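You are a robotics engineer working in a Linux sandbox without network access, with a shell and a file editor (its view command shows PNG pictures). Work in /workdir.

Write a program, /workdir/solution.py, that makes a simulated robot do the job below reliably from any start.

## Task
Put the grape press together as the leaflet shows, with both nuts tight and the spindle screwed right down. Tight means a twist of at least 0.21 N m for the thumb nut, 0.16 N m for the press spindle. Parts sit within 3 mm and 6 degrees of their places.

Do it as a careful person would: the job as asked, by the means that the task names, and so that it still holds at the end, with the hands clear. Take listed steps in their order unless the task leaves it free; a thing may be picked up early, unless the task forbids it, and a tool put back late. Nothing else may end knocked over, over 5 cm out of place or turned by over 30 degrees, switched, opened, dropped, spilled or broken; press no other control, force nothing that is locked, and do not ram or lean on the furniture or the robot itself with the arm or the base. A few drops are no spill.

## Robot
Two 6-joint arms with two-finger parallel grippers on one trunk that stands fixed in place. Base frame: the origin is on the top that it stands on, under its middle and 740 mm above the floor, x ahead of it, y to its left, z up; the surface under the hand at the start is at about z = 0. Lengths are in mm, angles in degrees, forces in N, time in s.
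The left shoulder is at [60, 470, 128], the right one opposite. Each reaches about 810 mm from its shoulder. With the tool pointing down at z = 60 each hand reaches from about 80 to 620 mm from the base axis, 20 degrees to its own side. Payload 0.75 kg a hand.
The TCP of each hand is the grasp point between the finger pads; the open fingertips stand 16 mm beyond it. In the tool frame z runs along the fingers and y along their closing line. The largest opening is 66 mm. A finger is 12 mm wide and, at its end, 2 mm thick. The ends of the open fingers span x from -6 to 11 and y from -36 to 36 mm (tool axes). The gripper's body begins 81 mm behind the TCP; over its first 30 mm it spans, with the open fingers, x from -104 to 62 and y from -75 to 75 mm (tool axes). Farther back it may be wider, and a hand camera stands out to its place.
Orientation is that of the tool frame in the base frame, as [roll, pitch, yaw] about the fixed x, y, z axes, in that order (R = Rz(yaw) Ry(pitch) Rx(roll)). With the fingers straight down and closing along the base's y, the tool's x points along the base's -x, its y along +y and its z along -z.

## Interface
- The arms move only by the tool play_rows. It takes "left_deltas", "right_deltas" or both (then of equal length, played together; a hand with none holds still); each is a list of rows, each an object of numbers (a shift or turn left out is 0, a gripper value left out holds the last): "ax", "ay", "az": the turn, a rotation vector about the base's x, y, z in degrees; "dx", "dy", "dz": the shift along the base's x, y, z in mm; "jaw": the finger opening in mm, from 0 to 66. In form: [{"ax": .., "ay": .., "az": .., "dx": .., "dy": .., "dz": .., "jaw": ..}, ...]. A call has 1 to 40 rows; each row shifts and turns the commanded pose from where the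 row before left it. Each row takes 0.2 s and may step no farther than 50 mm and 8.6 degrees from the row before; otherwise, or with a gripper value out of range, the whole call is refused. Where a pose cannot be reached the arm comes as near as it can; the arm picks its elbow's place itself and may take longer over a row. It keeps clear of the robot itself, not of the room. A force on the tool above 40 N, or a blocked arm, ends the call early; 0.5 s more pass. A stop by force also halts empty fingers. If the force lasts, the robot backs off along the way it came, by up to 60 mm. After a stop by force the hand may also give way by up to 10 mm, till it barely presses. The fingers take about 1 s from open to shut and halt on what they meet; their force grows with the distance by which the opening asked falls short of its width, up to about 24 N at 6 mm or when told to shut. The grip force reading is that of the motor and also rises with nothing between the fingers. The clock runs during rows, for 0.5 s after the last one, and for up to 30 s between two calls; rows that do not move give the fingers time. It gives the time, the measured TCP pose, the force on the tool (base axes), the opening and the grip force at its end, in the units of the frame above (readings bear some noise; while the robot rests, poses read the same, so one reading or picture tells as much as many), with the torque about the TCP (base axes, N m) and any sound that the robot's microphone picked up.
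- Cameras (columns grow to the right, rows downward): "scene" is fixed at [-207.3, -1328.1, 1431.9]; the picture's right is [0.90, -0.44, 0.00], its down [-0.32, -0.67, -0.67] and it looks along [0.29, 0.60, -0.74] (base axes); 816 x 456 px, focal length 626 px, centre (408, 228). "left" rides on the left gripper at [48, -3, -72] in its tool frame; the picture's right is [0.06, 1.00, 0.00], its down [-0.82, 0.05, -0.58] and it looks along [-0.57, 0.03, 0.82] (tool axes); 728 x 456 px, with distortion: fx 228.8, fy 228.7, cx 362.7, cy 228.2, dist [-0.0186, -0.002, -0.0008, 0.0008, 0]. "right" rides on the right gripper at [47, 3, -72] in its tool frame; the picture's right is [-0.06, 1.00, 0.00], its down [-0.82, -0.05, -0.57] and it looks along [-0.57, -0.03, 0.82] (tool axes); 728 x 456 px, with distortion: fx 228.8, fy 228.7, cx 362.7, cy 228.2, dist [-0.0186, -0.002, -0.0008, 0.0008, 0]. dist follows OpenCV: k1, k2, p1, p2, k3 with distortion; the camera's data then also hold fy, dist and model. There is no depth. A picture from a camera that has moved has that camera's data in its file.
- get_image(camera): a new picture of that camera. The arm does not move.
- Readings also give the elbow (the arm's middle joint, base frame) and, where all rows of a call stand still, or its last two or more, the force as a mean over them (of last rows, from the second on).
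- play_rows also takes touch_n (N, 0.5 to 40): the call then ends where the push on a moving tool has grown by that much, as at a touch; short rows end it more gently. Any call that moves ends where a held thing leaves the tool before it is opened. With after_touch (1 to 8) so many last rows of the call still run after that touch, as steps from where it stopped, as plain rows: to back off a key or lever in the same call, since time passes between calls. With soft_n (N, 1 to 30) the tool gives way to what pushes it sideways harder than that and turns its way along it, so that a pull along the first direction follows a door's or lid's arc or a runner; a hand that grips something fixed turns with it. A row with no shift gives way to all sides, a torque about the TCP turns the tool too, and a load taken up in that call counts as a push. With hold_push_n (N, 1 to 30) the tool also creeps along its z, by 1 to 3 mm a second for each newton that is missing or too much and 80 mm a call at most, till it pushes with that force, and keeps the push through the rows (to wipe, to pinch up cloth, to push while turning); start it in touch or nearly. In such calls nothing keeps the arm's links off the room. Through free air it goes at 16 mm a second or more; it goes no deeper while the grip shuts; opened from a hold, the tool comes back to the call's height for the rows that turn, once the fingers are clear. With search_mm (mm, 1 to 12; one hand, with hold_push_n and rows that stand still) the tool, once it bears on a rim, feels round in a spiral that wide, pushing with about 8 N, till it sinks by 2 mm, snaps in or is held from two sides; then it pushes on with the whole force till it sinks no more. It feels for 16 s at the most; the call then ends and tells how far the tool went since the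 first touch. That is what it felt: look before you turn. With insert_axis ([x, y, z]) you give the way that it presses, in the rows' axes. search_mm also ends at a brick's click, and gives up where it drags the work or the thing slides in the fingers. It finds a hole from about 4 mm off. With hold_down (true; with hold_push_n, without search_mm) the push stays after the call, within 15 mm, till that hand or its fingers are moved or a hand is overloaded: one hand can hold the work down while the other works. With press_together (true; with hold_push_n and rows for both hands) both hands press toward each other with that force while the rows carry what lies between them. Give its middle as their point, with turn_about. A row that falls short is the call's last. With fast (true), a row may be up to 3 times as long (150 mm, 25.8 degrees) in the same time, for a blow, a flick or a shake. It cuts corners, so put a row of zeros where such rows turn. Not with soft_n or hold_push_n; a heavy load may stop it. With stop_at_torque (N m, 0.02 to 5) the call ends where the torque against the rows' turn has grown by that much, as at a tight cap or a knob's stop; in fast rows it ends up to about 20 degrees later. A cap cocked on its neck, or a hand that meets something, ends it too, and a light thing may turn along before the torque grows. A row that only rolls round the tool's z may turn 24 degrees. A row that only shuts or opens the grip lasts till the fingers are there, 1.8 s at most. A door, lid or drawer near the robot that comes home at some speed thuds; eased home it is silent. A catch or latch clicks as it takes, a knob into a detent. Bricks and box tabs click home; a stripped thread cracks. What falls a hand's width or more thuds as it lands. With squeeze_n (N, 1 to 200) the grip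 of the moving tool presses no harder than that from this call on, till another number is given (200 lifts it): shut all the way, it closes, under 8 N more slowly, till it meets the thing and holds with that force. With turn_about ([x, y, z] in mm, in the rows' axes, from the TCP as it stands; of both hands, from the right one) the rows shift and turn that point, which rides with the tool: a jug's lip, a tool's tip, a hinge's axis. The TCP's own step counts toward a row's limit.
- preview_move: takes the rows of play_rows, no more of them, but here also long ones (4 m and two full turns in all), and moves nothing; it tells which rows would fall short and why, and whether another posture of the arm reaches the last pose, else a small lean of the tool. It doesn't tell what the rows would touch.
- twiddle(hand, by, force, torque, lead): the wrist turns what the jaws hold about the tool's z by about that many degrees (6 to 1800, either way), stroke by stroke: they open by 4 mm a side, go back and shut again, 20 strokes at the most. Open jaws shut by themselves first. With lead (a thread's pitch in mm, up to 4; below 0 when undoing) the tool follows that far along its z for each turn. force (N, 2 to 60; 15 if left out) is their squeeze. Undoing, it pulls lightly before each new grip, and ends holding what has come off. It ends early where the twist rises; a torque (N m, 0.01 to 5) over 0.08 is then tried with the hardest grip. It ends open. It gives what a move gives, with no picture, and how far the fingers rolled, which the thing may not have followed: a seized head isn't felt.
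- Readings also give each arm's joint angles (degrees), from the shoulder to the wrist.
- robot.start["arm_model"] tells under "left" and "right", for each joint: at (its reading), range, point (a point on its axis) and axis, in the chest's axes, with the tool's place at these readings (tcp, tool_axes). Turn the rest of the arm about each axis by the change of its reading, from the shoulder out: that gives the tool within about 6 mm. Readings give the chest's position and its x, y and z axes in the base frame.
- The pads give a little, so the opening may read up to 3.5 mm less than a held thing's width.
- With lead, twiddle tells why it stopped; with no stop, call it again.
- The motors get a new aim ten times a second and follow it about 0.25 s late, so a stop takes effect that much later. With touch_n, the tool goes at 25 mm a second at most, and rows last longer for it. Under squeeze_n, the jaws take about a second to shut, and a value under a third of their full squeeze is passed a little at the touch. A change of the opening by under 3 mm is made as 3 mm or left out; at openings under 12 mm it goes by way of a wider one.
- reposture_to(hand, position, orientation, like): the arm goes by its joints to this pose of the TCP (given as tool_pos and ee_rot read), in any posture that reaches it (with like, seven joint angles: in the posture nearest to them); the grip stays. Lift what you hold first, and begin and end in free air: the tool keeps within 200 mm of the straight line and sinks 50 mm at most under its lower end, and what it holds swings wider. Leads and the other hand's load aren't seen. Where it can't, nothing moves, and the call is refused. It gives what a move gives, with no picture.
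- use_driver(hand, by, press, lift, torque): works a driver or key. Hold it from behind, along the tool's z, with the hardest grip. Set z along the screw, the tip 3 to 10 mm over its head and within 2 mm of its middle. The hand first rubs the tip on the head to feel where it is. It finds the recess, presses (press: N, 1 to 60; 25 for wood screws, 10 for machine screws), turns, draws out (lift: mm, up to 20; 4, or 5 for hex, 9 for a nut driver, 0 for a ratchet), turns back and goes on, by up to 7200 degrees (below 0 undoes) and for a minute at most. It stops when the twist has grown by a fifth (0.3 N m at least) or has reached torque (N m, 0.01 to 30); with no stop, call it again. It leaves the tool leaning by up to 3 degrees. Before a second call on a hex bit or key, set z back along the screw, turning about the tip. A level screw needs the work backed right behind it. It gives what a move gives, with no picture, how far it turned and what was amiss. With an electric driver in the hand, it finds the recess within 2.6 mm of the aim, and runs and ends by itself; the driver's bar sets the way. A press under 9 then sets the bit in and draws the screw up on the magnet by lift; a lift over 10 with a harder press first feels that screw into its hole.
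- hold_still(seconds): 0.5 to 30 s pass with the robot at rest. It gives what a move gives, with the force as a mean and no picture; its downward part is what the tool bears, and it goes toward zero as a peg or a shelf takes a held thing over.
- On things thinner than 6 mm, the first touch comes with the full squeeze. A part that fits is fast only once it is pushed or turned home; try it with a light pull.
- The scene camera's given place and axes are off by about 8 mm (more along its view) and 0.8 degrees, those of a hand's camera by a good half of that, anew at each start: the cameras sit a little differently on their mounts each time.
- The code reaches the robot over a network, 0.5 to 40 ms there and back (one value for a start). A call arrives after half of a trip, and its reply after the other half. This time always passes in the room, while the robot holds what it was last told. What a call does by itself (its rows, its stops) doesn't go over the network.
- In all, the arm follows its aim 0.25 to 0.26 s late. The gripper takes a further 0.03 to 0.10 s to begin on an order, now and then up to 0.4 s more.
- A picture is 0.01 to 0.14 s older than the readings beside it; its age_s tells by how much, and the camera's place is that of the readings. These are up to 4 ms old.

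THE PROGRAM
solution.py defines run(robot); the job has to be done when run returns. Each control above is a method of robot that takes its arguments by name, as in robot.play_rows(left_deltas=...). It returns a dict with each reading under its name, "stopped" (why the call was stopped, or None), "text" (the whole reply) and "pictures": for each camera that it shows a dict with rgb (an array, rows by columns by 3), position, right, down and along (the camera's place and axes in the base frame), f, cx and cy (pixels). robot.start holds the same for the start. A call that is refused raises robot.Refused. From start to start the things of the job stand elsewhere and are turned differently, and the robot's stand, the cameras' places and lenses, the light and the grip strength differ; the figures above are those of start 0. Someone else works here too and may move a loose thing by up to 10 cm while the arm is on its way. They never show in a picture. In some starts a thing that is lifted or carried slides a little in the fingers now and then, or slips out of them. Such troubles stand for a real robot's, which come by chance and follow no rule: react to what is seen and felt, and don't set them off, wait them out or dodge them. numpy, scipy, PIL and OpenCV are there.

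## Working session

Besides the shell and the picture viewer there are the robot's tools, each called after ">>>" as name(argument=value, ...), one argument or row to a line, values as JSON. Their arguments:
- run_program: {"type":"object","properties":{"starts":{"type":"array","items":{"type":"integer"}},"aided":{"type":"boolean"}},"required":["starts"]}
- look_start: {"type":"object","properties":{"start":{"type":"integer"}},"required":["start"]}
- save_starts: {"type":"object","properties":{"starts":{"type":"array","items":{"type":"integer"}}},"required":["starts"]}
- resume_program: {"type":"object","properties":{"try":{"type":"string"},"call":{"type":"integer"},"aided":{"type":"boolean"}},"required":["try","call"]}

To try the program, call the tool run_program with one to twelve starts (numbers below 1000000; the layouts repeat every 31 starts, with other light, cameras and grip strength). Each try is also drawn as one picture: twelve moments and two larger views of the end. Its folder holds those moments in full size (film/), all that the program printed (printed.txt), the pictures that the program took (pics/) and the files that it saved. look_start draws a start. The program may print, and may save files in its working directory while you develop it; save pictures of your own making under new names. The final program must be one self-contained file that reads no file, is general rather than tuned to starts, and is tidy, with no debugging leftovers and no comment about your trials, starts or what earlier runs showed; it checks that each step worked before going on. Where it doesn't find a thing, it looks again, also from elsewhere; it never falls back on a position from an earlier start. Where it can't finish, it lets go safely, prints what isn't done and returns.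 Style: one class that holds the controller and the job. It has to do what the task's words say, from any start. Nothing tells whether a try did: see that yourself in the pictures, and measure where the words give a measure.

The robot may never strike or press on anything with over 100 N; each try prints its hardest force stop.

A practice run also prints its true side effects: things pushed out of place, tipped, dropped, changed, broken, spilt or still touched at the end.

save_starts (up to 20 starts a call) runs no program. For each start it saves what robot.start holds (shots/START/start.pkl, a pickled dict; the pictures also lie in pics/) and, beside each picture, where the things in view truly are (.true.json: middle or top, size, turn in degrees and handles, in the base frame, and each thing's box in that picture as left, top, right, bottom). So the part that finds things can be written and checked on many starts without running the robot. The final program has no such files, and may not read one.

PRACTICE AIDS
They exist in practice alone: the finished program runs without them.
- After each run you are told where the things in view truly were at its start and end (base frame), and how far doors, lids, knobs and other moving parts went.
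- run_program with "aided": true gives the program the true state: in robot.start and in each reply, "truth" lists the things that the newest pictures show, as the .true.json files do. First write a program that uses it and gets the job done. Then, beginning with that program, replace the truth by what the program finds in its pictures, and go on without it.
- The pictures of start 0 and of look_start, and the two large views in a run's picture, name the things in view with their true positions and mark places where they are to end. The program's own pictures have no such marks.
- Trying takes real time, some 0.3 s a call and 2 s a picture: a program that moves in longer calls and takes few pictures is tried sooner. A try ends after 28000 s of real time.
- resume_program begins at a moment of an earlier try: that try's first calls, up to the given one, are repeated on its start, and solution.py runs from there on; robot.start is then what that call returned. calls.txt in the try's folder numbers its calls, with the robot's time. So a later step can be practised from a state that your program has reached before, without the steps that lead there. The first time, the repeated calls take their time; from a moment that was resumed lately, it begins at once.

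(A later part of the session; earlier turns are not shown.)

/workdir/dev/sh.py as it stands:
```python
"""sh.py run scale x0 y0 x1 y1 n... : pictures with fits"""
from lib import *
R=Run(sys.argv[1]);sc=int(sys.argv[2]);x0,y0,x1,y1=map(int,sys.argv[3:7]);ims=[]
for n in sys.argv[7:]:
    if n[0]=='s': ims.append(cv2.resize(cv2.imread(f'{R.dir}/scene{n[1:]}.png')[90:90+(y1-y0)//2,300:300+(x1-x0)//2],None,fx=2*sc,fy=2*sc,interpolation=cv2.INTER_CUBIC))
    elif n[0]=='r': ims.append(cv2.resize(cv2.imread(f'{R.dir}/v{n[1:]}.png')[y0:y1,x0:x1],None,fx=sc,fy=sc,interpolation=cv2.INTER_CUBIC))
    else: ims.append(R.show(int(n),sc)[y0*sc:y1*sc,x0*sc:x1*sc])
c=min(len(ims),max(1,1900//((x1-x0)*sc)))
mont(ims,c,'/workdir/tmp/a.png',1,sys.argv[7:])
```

```bash
cd /workdir/dev; ./lg 043_start9 "== on spindle" 150 | grep -v "truth\|line_up" | head -50 | cut -c1-150;  awk '$1>=862 && $1<=876' ../runs/043_start9/trace.txt | cut -c1-210; cat ../tmp/o2 | sed 's/sta\.//g'
```

```text
== on spindle call 868 t=1509 cpu=287
868 stance right 0
873   gauge [  0.   -0.  139.3] change [ 0.7 -1.   0.7 89. ]
881 play_rows stopped in row 4 (right hand): the force on the tool passed its limit at 40 N (the reading | stops so far: 3, the hardest at 40 N stoppe
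!! Setback: the fingers did not get round the spindle.
885 RECOVER
== trouble call 885 t=1552 cpu=298
== recovered call 888 t=1556 cpu=299
== on spindle call 888 t=1556 cpu=299
888 stance right 0
889 reposture_to  | stops so far: 3, the hardest at 40 N
895   gauge [ -0.   0. 140.] change [-1.1 -0.5  1.2 66.3]
898   wind 45>89 True twist 0.08 tips [ -1.6  -0.3 201.8] F [-3, -3.9, -0.6] T [0.43, -0.28, 0.09] g 26.1
901   wind -90>89 True twist 0.05 tips [ -2.2  -0.1 196.4] F [4.2, -0.2, -5.7] T [0.49, -0.22, 0.07] g 26.1
904   wind -90>89 True twist 0.03 tips [ -3.1   1.  196.3] F [3.1, -2, -1.9] T [0.53, -0.27, 0.05] g 26.1
906   gauge [  0.   -0.  135.8] change [ 0.5 -0.4 -1.8 19.9]
911   wind -110>89 True twist 0.03 tips [ -2.7   1.5 198.8] F [2.7, -2.5, -1.2] T [0.34, -0.4, 0.04] g 26.1
914   wind -92>89 True twist 0.01 tips [ -1.    0.2 196. ] F [4.9, -0.1, -0.2] T [0.5, -0.22, 0.03] g 26.1
917   wind -90>89 True twist 0.05 tips [ -2.5   1.6 194.9] F [1.8, -5.3, -4.9] T [0.34, -0.42, 0.06] g 26.1
919   gauge [  0.   -0.  133.2] change [-0.5  0.   0.5 -1.2]
921   wind -91>89 True twist 0.06 tips [ -1.    0.7 195. ] F [3.4, -2.7, 0.1] T [0.45, -0.29, 0.08] g 26.1
924   wind -90>89 True twist 0.11 tips [ -2.4   1.9 194.4] F [0.6, -4.9, -0.3] T [0.37, -0.34, 0.12] g 26.1
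927   wind -92>89 True twist 0.12 tips [ -1.8   1.3 194.4] F [0.3, -2.1, -0.1] T [0.36, -0.4, 0.13] g 26.1
929   gauge [  0.   -0.  130.3] change [-0.5  0.3  0.3 -1. ]
931   wind -88>89 True twist 0.09 tips [ -2.8   1.3 193.1] F [1.9, -1.7, 0.2] T [0.17, -0.46, 0.09] g 26.1
934   wind -92>89 True twist 0.05 tips [ -2.1   0.8 191.4] F [3.6, 0.2, 0.5] T [0.42, -0.27, 0.07] g 26.1
937   wind -91>89 True twist 0.09 tips [ -2.    1.  191.5] F [1.2, -5.9, -1.1] T [0.42, -0.25, 0.1] g 26.1
939   gauge [  0.   -0.  128.2] change [-0.1  0.1  0.8 -1.2]
941 play_rows stopped in row 18 (right hand): the torque grew by the amount asked; the commanded pose is | stops so far: 3, the hardest at 40 N stoppe
941   wind -90>5 False twist -0.26 tips [ -1.8  -1.4 192.2] F [0.6, 0.9, 0.8] T [-0.1, 0.05, -0.26] g 26.1
944   gauge [  0.   -0.  128.9] change [-0.4  0.   0.8 -0.1]
946   wind 5>7 True twist 0.31 tips [ -1.7  -1.9 195.1] F [3.1, 1.9, 0] T [-0.1, 0.11, 0.31] g 26.1
947   wind 7>10 True twist 0.33 tips [ -1.7  -1.8 195. ] F [2, 1.1, 0.1] T [0, 0.17, 0.33] g 26.1
== spindle call 950 t=1785 cpu=319
952 reposture_to  | stops so far: 3, the hardest at 40 N
== end call 955 t=1790 cpu=319
862 play_ r 4 d [ 1.3  0.5 -4.1 -0.3  0.7  0. ] p [ 282.7 -172.   233.8] q [ 21.8  11.2 112.7  79.8 100.  -33.8] F [-8.0, -2.6, -0.6] T [-0.02, 0.1, -0.13] g 9.0 32.7 
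863 play_ r 9 d [ -1.   -2.3 -35.1   0.6  -0.1  -1.8] p [ 280.7 -172.6  201.8] q [ 21.8  14.2 116.3  79.7  98.2 -40.7] F [-1.2, 0.2, 1.6] T [0.1, 0.16, 0.15] g 9.4 32.6 
864 play_ r 1 d [-2.7  0.5  7.6  0.1 -1.3  0.7] p [ 280.  -173.   200.2] q [ 21.8  14.2 116.3  79.4  98.1 -41.1] F [0.8, -0.1, -4.8] T [0.17, 0.03, 0.03] g 9.0 33.0 
865 play_ r 1 d [0 0 0 0 0 0] p [ 280.1 -172.9  200.4] q [ 21.8  14.2 116.3  79.4  98.1 -40.9] F [1.3, -0.8, -3.3] T [-0.16, -0.11, -0.12] g 17.2 0.1 
866 play_ r 6 d [ 17.2 -21.6  -7.2  -0.8   0.8   0.2] p [ 295.6 -194.2  199.9] q [ 17.8  15.2 114.5  76.6 101.1 -40.8] F [-5.7, -0.6, 0.9] T [-0.04, -0.11, -0.26] g 17.2 0.0 
867 play_ r 5 d [ 67.1 -48.2   1.1  -0.1  -0.1  -0.2] p [ 361.8 -241.2  200.7] q [  8.9  23.2 101.1  72.  109.3 -37.5] F [-8.3, 0.4, 1.2] T [-0.03, -0.08, -0.26] g 17.2 0.1 
869 play_ r 20 d [-52.1 114.5  95.3 -50.  -72.7  20.3] p [ 311.3 -131.4  297.2] q [ 53.8  13.8  58.4  -0.9 106.   -0.9] F [-4.6, -6.8, -3.5] T [-0.1, 0.16, 0.01] g 17.2 0.1 
871 play_ r 1 d [0 0 0 0 0 0] p [ 312.  -129.4  296. ] q [ 53.9  14.1  58.2  -0.9 105.7  -0.9] F [0.1, -1.4, 1.3] T [-0.24, 0.09, 0.02] g 44.1 0.0 
872 play_ r 2 d [-16.9 -24.1 -43.1   1.   -1.1  -0.7] p [ 298.3 -149.6  243.4] q [54.   6.6 78.9 -1.2 92.6  0.2] F [6.7, 8.5, 3.1] T [-0.05, 0.13, 0.03] g 44.1 0.1 
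874 play_ r 14 d [-2.8 -1.7 -4.1 -4.2 -2.4 69.1] p [ 294.8 -152.6  239.3] q [ 54.2   6.   80.4  -1.3  92.3 -68.3] F [4.3, 5.2, 0.7] T [-0.08, 0.09, 0.0] g 44.1 0.0 
875 play_ r 8 d [  2.5   2.2 -28.8  -0.5   0.6  -0.3] p [ 295.3 -152.2  228.1] q [ 54.2   4.6  84.4  -1.3  87.6 -68.4] F [-0.4, -1.6, 10.5] T [-0.03, 0.2, 0.0] g 44.1 0.1 
876 play_ r 4 d [-4.9 -7.2  0.1 -0.4  0.2  0.1] p [ 293.9 -153.9  228.4] q [ 54.2   3.8  85.4  -1.3  86.8 -68.4] F [10.2, 12.6, 15.0] T [0.08, 0.09, -0.03] g 44.1 0.0 
8 OK 52s dra.r17/2:0 r12/42:8 r28/10:3 r12/10:7 r12/30:5 r12/30:4 r12/0:1 r12/10:4 r12/12:1 r12/10:4 r12/0:1 r12/0:1 r12/0:1 hoo.l19/42:6 pre.r34/0:0 bea.l32/2:2> bea.r32/10:1 thu.l30/36:3 Sr20 thu.l30/20:3> thu.r30/0:1 Sr0 spi.r9/37:1 Sr4
10 OK 37s dra.r17/22:1 r12/30:5 l28/30:6 l28/19:5 l12/20:3 r12/10:3 r12/20:2 r12/10:1 r12/10:1 r12/0:1 l12/0:2 l12/0:2 l12/10:3 hoo.l19/1:3 pre.r34/30:2 bea.l32/10:2 thu.l30/0:0 Sl0 thu.l30/31:6 Sr4 spi.r9/37:1 Sl12
```

```bash
cd /workdir/dev; grep "fit 8\(68\|70\|73\|9[1-5]\) SPI\|fit 906 SPI" ../runs/043_start9/log.txt | cut -c1-120; python sh.py 043_start9 2 184 20 544 300 r870 r873 r895; grep -h "gauge \[ *-\?0\. " ../runs/04[123]*/log.txt | awk '{v=$NF; sub(/\]/,"",v); if (v+0>10 || v+0<-10) print}'
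```

```text
    fit 868 SPINDLE 0.60/0.85 d [ 1.3  0.8 -1.   0.2 -0.2  7.8] at [ 290.2 -156.8  138. ]
    fit 868 SPINDLE 0.34/0.83 d [ 0.8 -0.4 -4.4 -1.  -0.2  5.5] at [ 289.  -157.1  140.7]
    fit 868 SPINDLE 0.29/0.80 d [-0.5 -0.  -0.9 -0.9  0.5  5.6] at [ 288.7 -155.8  144.1]
    fit 868 SPINDLE 0.34/0.84 d [ 0.5  0.2 -4.4 -0.6 -0.1  6.7] at [ 289.3 -156.4  140.7]
    fit 868 SPINDLE 0.32/0.81 d [ 0.1  0.7 -3.4 -0.5  0.4 -5.8] at [ 289.6 -156.3  141.6]
    fit 868 SPINDLE 0.36/0.88 d [ 0.6 -0.6 -4.5 -1.3 -0.2  0.5] at [ 289.2 -157.1  140.6]
    fit 868 SPINDLE 0.31/0.82 d [-0.5  0.3 -3.  -0.4 -0.2  2.6] at [ 289.3 -155.9  142. ]
    fit 868 SPINDLE 0.31/0.89 d [ 0.1 -0.3 -1.3 -0.2  0.8  2.9] at [ 289.  -156.5  143.8]
    fit 868 SPINDLE 0.35/0.87 d [ 1.   0.8 -1.1  1.4 -0.4 -1. ] at [ 289.3 -155.   144. ]
    fit 868 SPINDLE 0.32/0.77 d [ 0.5  0.5 -4.7 -0.2 -0.  -2.6] at [ 289.5 -156.4  147.4]
    fit 868 SPINDLE 0.23/0.74 d [ 0.3  0.5 -4.2 -0.4  0.3 -6.1] at [ 289.4 -156.3  147.9]
    fit 868 SPINDLE 0.25/0.76 d [ 0.7  0.7 -3.9  0.4  0.5 -3. ] at [ 289.8 -156.2  148.1]
    fit 868 SPINDLE 0.31/0.76 d [-0.2  0.4 -4.7 -0.3 -0.4 -1.8] at [ 289.2 -156.   147.4]
    fit 868 SPINDLE 0.21/0.82 d [ 0.4 -0.5 -1.7 -0.4  0.6  2.8] at [ 289.1 -156.8  150.4]
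    fit 868 SPINDLE 0.26/0.79 d [-0.2  0.7 -4.1 -0.4  0.1 -5.6] at [ 289.6 -156.4  148. ]
    fit 868 SPINDLE 0.24/0.86 d [ 0.3 -0.  -1.6 -0.3  0.4 -2. ] at [ 289.2 -156.2  150.5]
    fit 868 SPINDLE 0.26/0.83 d [ 0.8 -0.1 -0.1 -0.6 -0.  -0.6] at [ 289.6 -155.9  152. ]
    fit 870 SPINDLE 0.44/0.95 d [-1.1  1.8 -1.   1.2  0.5  3.7] at [ 291.5 -152.9  137.8]
    fit 870 SPINDLE 0.40/0.95 d [-0.   0.5 -0.   0.4 -0.1  0.9] at [ 291.  -154.6  138.7]
    fit 870 SPINDLE 0.41/0.98 d [ 0.2  0.3  0.3  0.2 -0.2 -0.1] at [ 290.8 -154.6  139. ]
    fit 870 SPINDLE 0.33/1.00 d [-1.4 -0.2  0.3 -0.   0.9 -1.1] at [ 290.4 -153.3  139. ]
    fit 870 SPINDLE 0.41/0.93 d [ 0.5  0.9  0.4  0.6 -0.4  0.5] at [ 291.3 -154.1  139.2]
    fit 870 SPINDLE 0.42/1.00 d [-0.   0.9  0.2  0.7 -0.1 -0.7] at [ 291.3 -155.1  138.9]
    fit 870 SPINDLE 0.38/1.00 d [ 0.5 -0.1 -0.4 -0.2 -0.3  0.7] at [ 291.  -154.8  138.4]
    fit 870 SPINDLE 0.41/1.00 d [ 0.3  0.3 -0.1  0.1 -0.2 -0.9] at [ 290.6 -154.3  138.6]
    fit 870 SPINDLE 0.38/0.94 d [-1.3  0.1 -3.3  0.3  0.8  2. ] at [ 289.9 -153.6  141.4]
    fit 870 SPINDLE 0.34/0.93 d [ 0.1  0.5 -0.2  0.8  0.   3.5] at [ 291.  -154.7  144.6]
    fit 870 SPINDLE 0.38/0.97 d [-0.3  1.5 -1.8  1.3  0.1  2.5] at [ 291.3 -153.4  142.9]
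    fit 870 SPINDLE 0.31/1.00 d [-1.2  0.3 -2.5  0.4  0.9 -1. ] at [ 290.8 -153.5  142.3]
    fit 870 SPINDLE 0.44/0.92 d [-0.1  1.4 -2.6  1.2 -0.1 -5.6] at [ 290.9 -153.4  142.2]
    fit 870 SPINDLE 0.39/1.00 d [ 0.2 -0.  -3.4  0.1  0.1 -0.8] at [ 290.4 -154.9  141.4]
    fit 870 SPINDLE 0.36/1.00 d [ 0.1 -0.9 -2.9 -0.5 -0.3  0.8] at [ 290.6 -155.6  141.8]
    fit 870 SPINDLE 0.38/1.00 d [ 0.6  0.2 -3.8  0.1 -0.5 -0.6] at [ 290.9 -154.3  140.9]
    fit 870 SPINDLE 0.33/0.90 d [-1.   1.5 -1.7  1.6  0.6  1.7] at [ 291.2 -153.1  150. ]
    fit 870 SPINDLE 0.36/0.91 d [-1.2  0.5 -4.6  0.8  0.8  3.4] at [ 290.6 -153.4  147.1]
    fit 870 SPINDLE 0.34/0.95 d [-1.5  0.7 -0.7  1.1  0.7  0.7] at [ 289.9 -153.2  151.1]
    fit 870 SPINDLE 0.28/1.00 d [-1.9 -0.2  1.9  0.5  1.6  1.9] at [ 290.4 -152.8  153.6]
    fit 870 SPINDLE 0.29/0.93 d [ 0.7  0.6 -5.9  0.8 -0.7  1.3] at [ 291.4 -154.5  145.9]
    fit 870 SPINDLE 0.30/1.00 d [-0.6 -0.2 -1.8 -1.1 -1.1 -1.9] at [ 290.6 -154.1  150. ]
    fit 870 SPINDLE 0.32/0.94 d [ 1.3 -0.4  2.1  0.1 -1.3 -1.3] at [ 291.8 -155.   153.9]
    fit 870 SPINDLE 0.35/1.00 d [-1.8 -0.2 -4.9  0.2 -0.5 -1.9] at [ 289.1 -155.8  146.9]
    fit 873 SPINDLE 0.46/0.96 d [ 0.2 -0.2 -0.6 -0.2 -0.   3.5] at [ 290.  -155.9  139. ]
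    fit 873 SPINDLE 0.44/0.90 d [ 0.3 -0.3 -0.2 -0.   0.   3.1] at [ 289.9 -155.9  139.5]
    fit 873 SPINDLE 0.47/0.96 d [ 0.2 -0.5 -0.4 -0.2 -0.  -1.3] at [ 289.9 -156.1  139.3]
    fit 873 SPINDLE 0.49/0.78 d [ 0.4  0.1 -0.6 -0.  -0.1  2.3] at [ 290.2 -156.   139.1]
    fit 873 SPINDLE 0.42/0.96 d [ 0.  -0.4 -0.3 -0.1  0.1  1.3] at [ 289.9 -156.   139.4]
    fit 873 SPINDLE 0.43/0.83 d [ 0.5 -0.1  0.2 -0.1 -0.   2.6] at [ 289.7 -156.   139.8]
    fit 873 SPINDLE 0.47/0.84 d [-0.2 -0.2 -0.2  0.1  0.1  0.7] at [ 289.9 -155.8  139.4]
    fit 873 SPINDLE 0.50/0.77 d [-0.2 -0.2 -0.2  0.1 -0.  -0.9] at [ 290.  -155.8  139.5]
    fit 891 SPINDLE 0.44/1.00 d [ 1.4  0.8 -0.9  0.4 -0.5 -0.1] at [ 291.2 -153.6  137.8]
    fit 891 SPINDLE 0.40/1.00 d [ 1.4  1.1  0.1  0.6 -0.7 -1. ] at [ 291.4 -153.5  138.8]
    fit 891 SPINDLE 0.42/1.00 d [ 1.5  0.5 -0.8  0.3 -0.6  0. ] at [ 291.  -153.6  138. ]
    fit 891 SPINDLE 0.41/0.96 d [ 0.4 -0.4  0.2 -0.5 -0.1  2.4] at [ 290.8 -155.3  138.9]
    fit 891 SPINDLE 0.41/1.00 d [ 1.8 -0.5 -0.9 -0.2 -0.8 -0.3] at [ 291.6 -153.5  137.8]
    fit 891 SPINDLE 0.49/0.91 d [-0.2  1.1 -0.3  0.3  0.2 -2.6] at [ 290.7 -153.9  138.5]
    fit 891 SPINDLE 0.37/1.00 d [ 1.5 -0.9 -0.6 -0.4 -0.7  2.9] at [ 291.3 -153.5  138.2]
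    fit 891 SPINDLE 0.59/0.94 d [ 1.  -1.3 -0.9 -0.4 -0.6 -5.1] at [ 291.  -153.4  137.9]
    fit 891 SPINDLE 0.39/1.00 d [ 1.3  0.8 -2.8  0.4 -0.6  0.4] at [ 291.1 -153.6  142. ]
    fit 891 SPINDLE 0.40/1.00 d [ 1.3  1.6 -3.7  0.9 -0.7 -0.6] at [ 291.2 -153.1  141. ]
    fit 891 SPINDLE 0.39/1.00 d [ 1.8  0.5 -4.3  0.3 -0.9 -2. ] at [ 291.3 -153.3  140.5]
    fit 891 SPINDLE 0.39/0.96 d [ 0.6 -0.  -3.6 -0.3 -0.3  1.6] at [ 291.  -155.1  141.1]
    fit 891 SPINDLE 0.38/1.00 d [ 1.7 -0.3 -3.1 -0.2 -0.9  0.2] at [ 291.4 -153.5  141.6]
    fit 891 SPINDLE 0.41/0.91 d [ 0.1  1.4 -4.   0.7 -0.  -1.1] at [ 291.1 -153.8  140.8]
    fit 891 SPINDLE 0.30/1.00 d [ 1.4 -0.4 -2.  -0.1 -0.7 -0.2] at [ 290.7 -153.6  142.7]
    fit 891 SPINDLE 0.44/0.92 d [ 0.9 -0.9 -3.8 -0.4 -0.5 -0.1] at [ 290.7 -153.7  140.9]
    fit 891 SPINDLE 0.33/1.00 d [ 1.3  0.4 -1.3  0.  -0.5  0.4] at [ 291.3 -153.9  150.5]
    fit 891 SPINDLE 0.32/1.00 d [ 1.4  0.8 -1.7  0.1 -0.6  2.8] at [ 291.5 -153.8  150.1]
    fit 891 SPINDLE 0.32/1.00 d [ 1.7 -0.1 -1.3 -0.2 -0.7  1.6] at [ 291.6 -153.8  150.5]
    fit 891 SPINDLE 0.31/0.93 d [ 1.   1.5 -1.2  0.7 -0.5  0.6] at [ 291.5 -153.5  150.5]
    fit 891 SPINDLE 0.32/1.00 d [ 1.6 -0.2 -6.2 -0.2 -0.7  2.4] at [ 291.2 -153.7  145.6]
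    fit 891 SPINDLE 0.38/0.91 d [-0.1  1.1 -8.9  0.4  0.  -2.1] at [ 290.8 -154.   142.8]
    fit 891 SPINDLE 0.28/1.00 d [ 1.2 -1.4 -2.1 -0.8 -0.4  0.8] at [ 291.8 -153.8  149.6]
    fit 891 SPINDLE 0.38/0.91 d [ 0.5 -1.4 -1.6 -0.6 -0.   2.6] at [ 291.3 -153.9  150.1]
    fit 895 SPINDLE 0.50/0.76 d [-0.6 -0.5 -0.1 -0.2  0.1  1.3] at [ 290.  -155.8  139.2]
    fit 895 SPINDLE 0.51/0.76 d [-0.8 -0.5  0.6 -0.   0.1 -0. ] at [ 289.7 -155.8  139.9]
    fit 895 SPINDLE 0.47/0.80 d [-0.8 -0.2  0.4 -0.1  0.1  2.9] at [ 289.9 -155.8  139.6]
    fit 895 SPINDLE 0.46/0.84 d [-0.4 -0.9  0.2 -0.3  0.1  1.1] at [ 289.8 -155.9  139.5]
    fit 895 SPINDLE 0.47/0.76 d [-1.   0.2  0.7  0.   0.1  4.3] at [ 289.7 -155.9  140. ]
    fit 895 SPINDLE 0.40/0.96 d [ 0.1 -1.2  1.1 -0.2 -0.2 -1.2] at [ 289.8 -156.2  140.4]
    fit 895 SPINDLE 0.52/0.83 d [-0.8  0.6  0.7  0.   0.1  6.3] at [ 289.7 -155.9  140. ]
    fit 895 SPINDLE 0.47/0.96 d [-0.5  0.9  0.5  0.1  0.1 -2.1] at [ 289.8 -156.   139.8]
    fit 906 SPINDLE 0.47/0.96 d [ 0.  -0.5 -1.2  0.1  0.1  0.9] at [ 291.  -155.8  136.8]
    fit 906 SPINDLE 0.43/0.96 d [ 0.2 -0.2 -1.5  0.   0.2 -1.3] at [ 290.9 -155.6  136.5]
    fit 906 SPINDLE 0.63/0.96 d [-0.2  0.2 -2.   0.3  0.3  4.9] at [ 290.4 -155.7  136. ]
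859   gauge [  0.    0.  137.1] change [-0.1  1.2  2.  59.1]
870   gauge [ -0.    0.  134.8] change [ -0.5  -0.4  -0.6 -38.3]
1275   gauge [  0.    0.  139.9] change [ -0.3   1.9   0.6 -33.4]
1292   gauge [  0.    0.  139.8] change [-1.1  1.4  0.4 34.5]
1321   gauge [ -0.   -0.  137.8] change [  0.7   0.4  -0.2 -13.7]
1341   gauge [ -0.   -0.  137.1] change [  0.8  -0.1   0.  -39.5]
1355   gauge [ -0.  -0. 137.] change [  1.1   0.8  -0.1 -33.3]
1367   gauge [ -0.   -0.  136.6] change [ 0.9  1.1 -1.1 16.6]
1379   gauge [ -0.   -0.  134.8] change [  1.2   1.   -2.1 -11.3]
901   gauge [ -0.   0. 135.] change [  0.7  -0.3   0.1 -33.8]
912   gauge [ -0.   -0.  133.9] change [ 0.   0.7  0.9 60.2]
923   gauge [  0.    0.  130.7] change [ -0.3  -0.5  -0.2 -38.8]
895   gauge [ -0.   0. 140.] change [-1.1 -0.5  1.2 66.3]
906   gauge [  0.   -0.  135.8] change [ 0.5 -0.4 -1.8 19.9]
```

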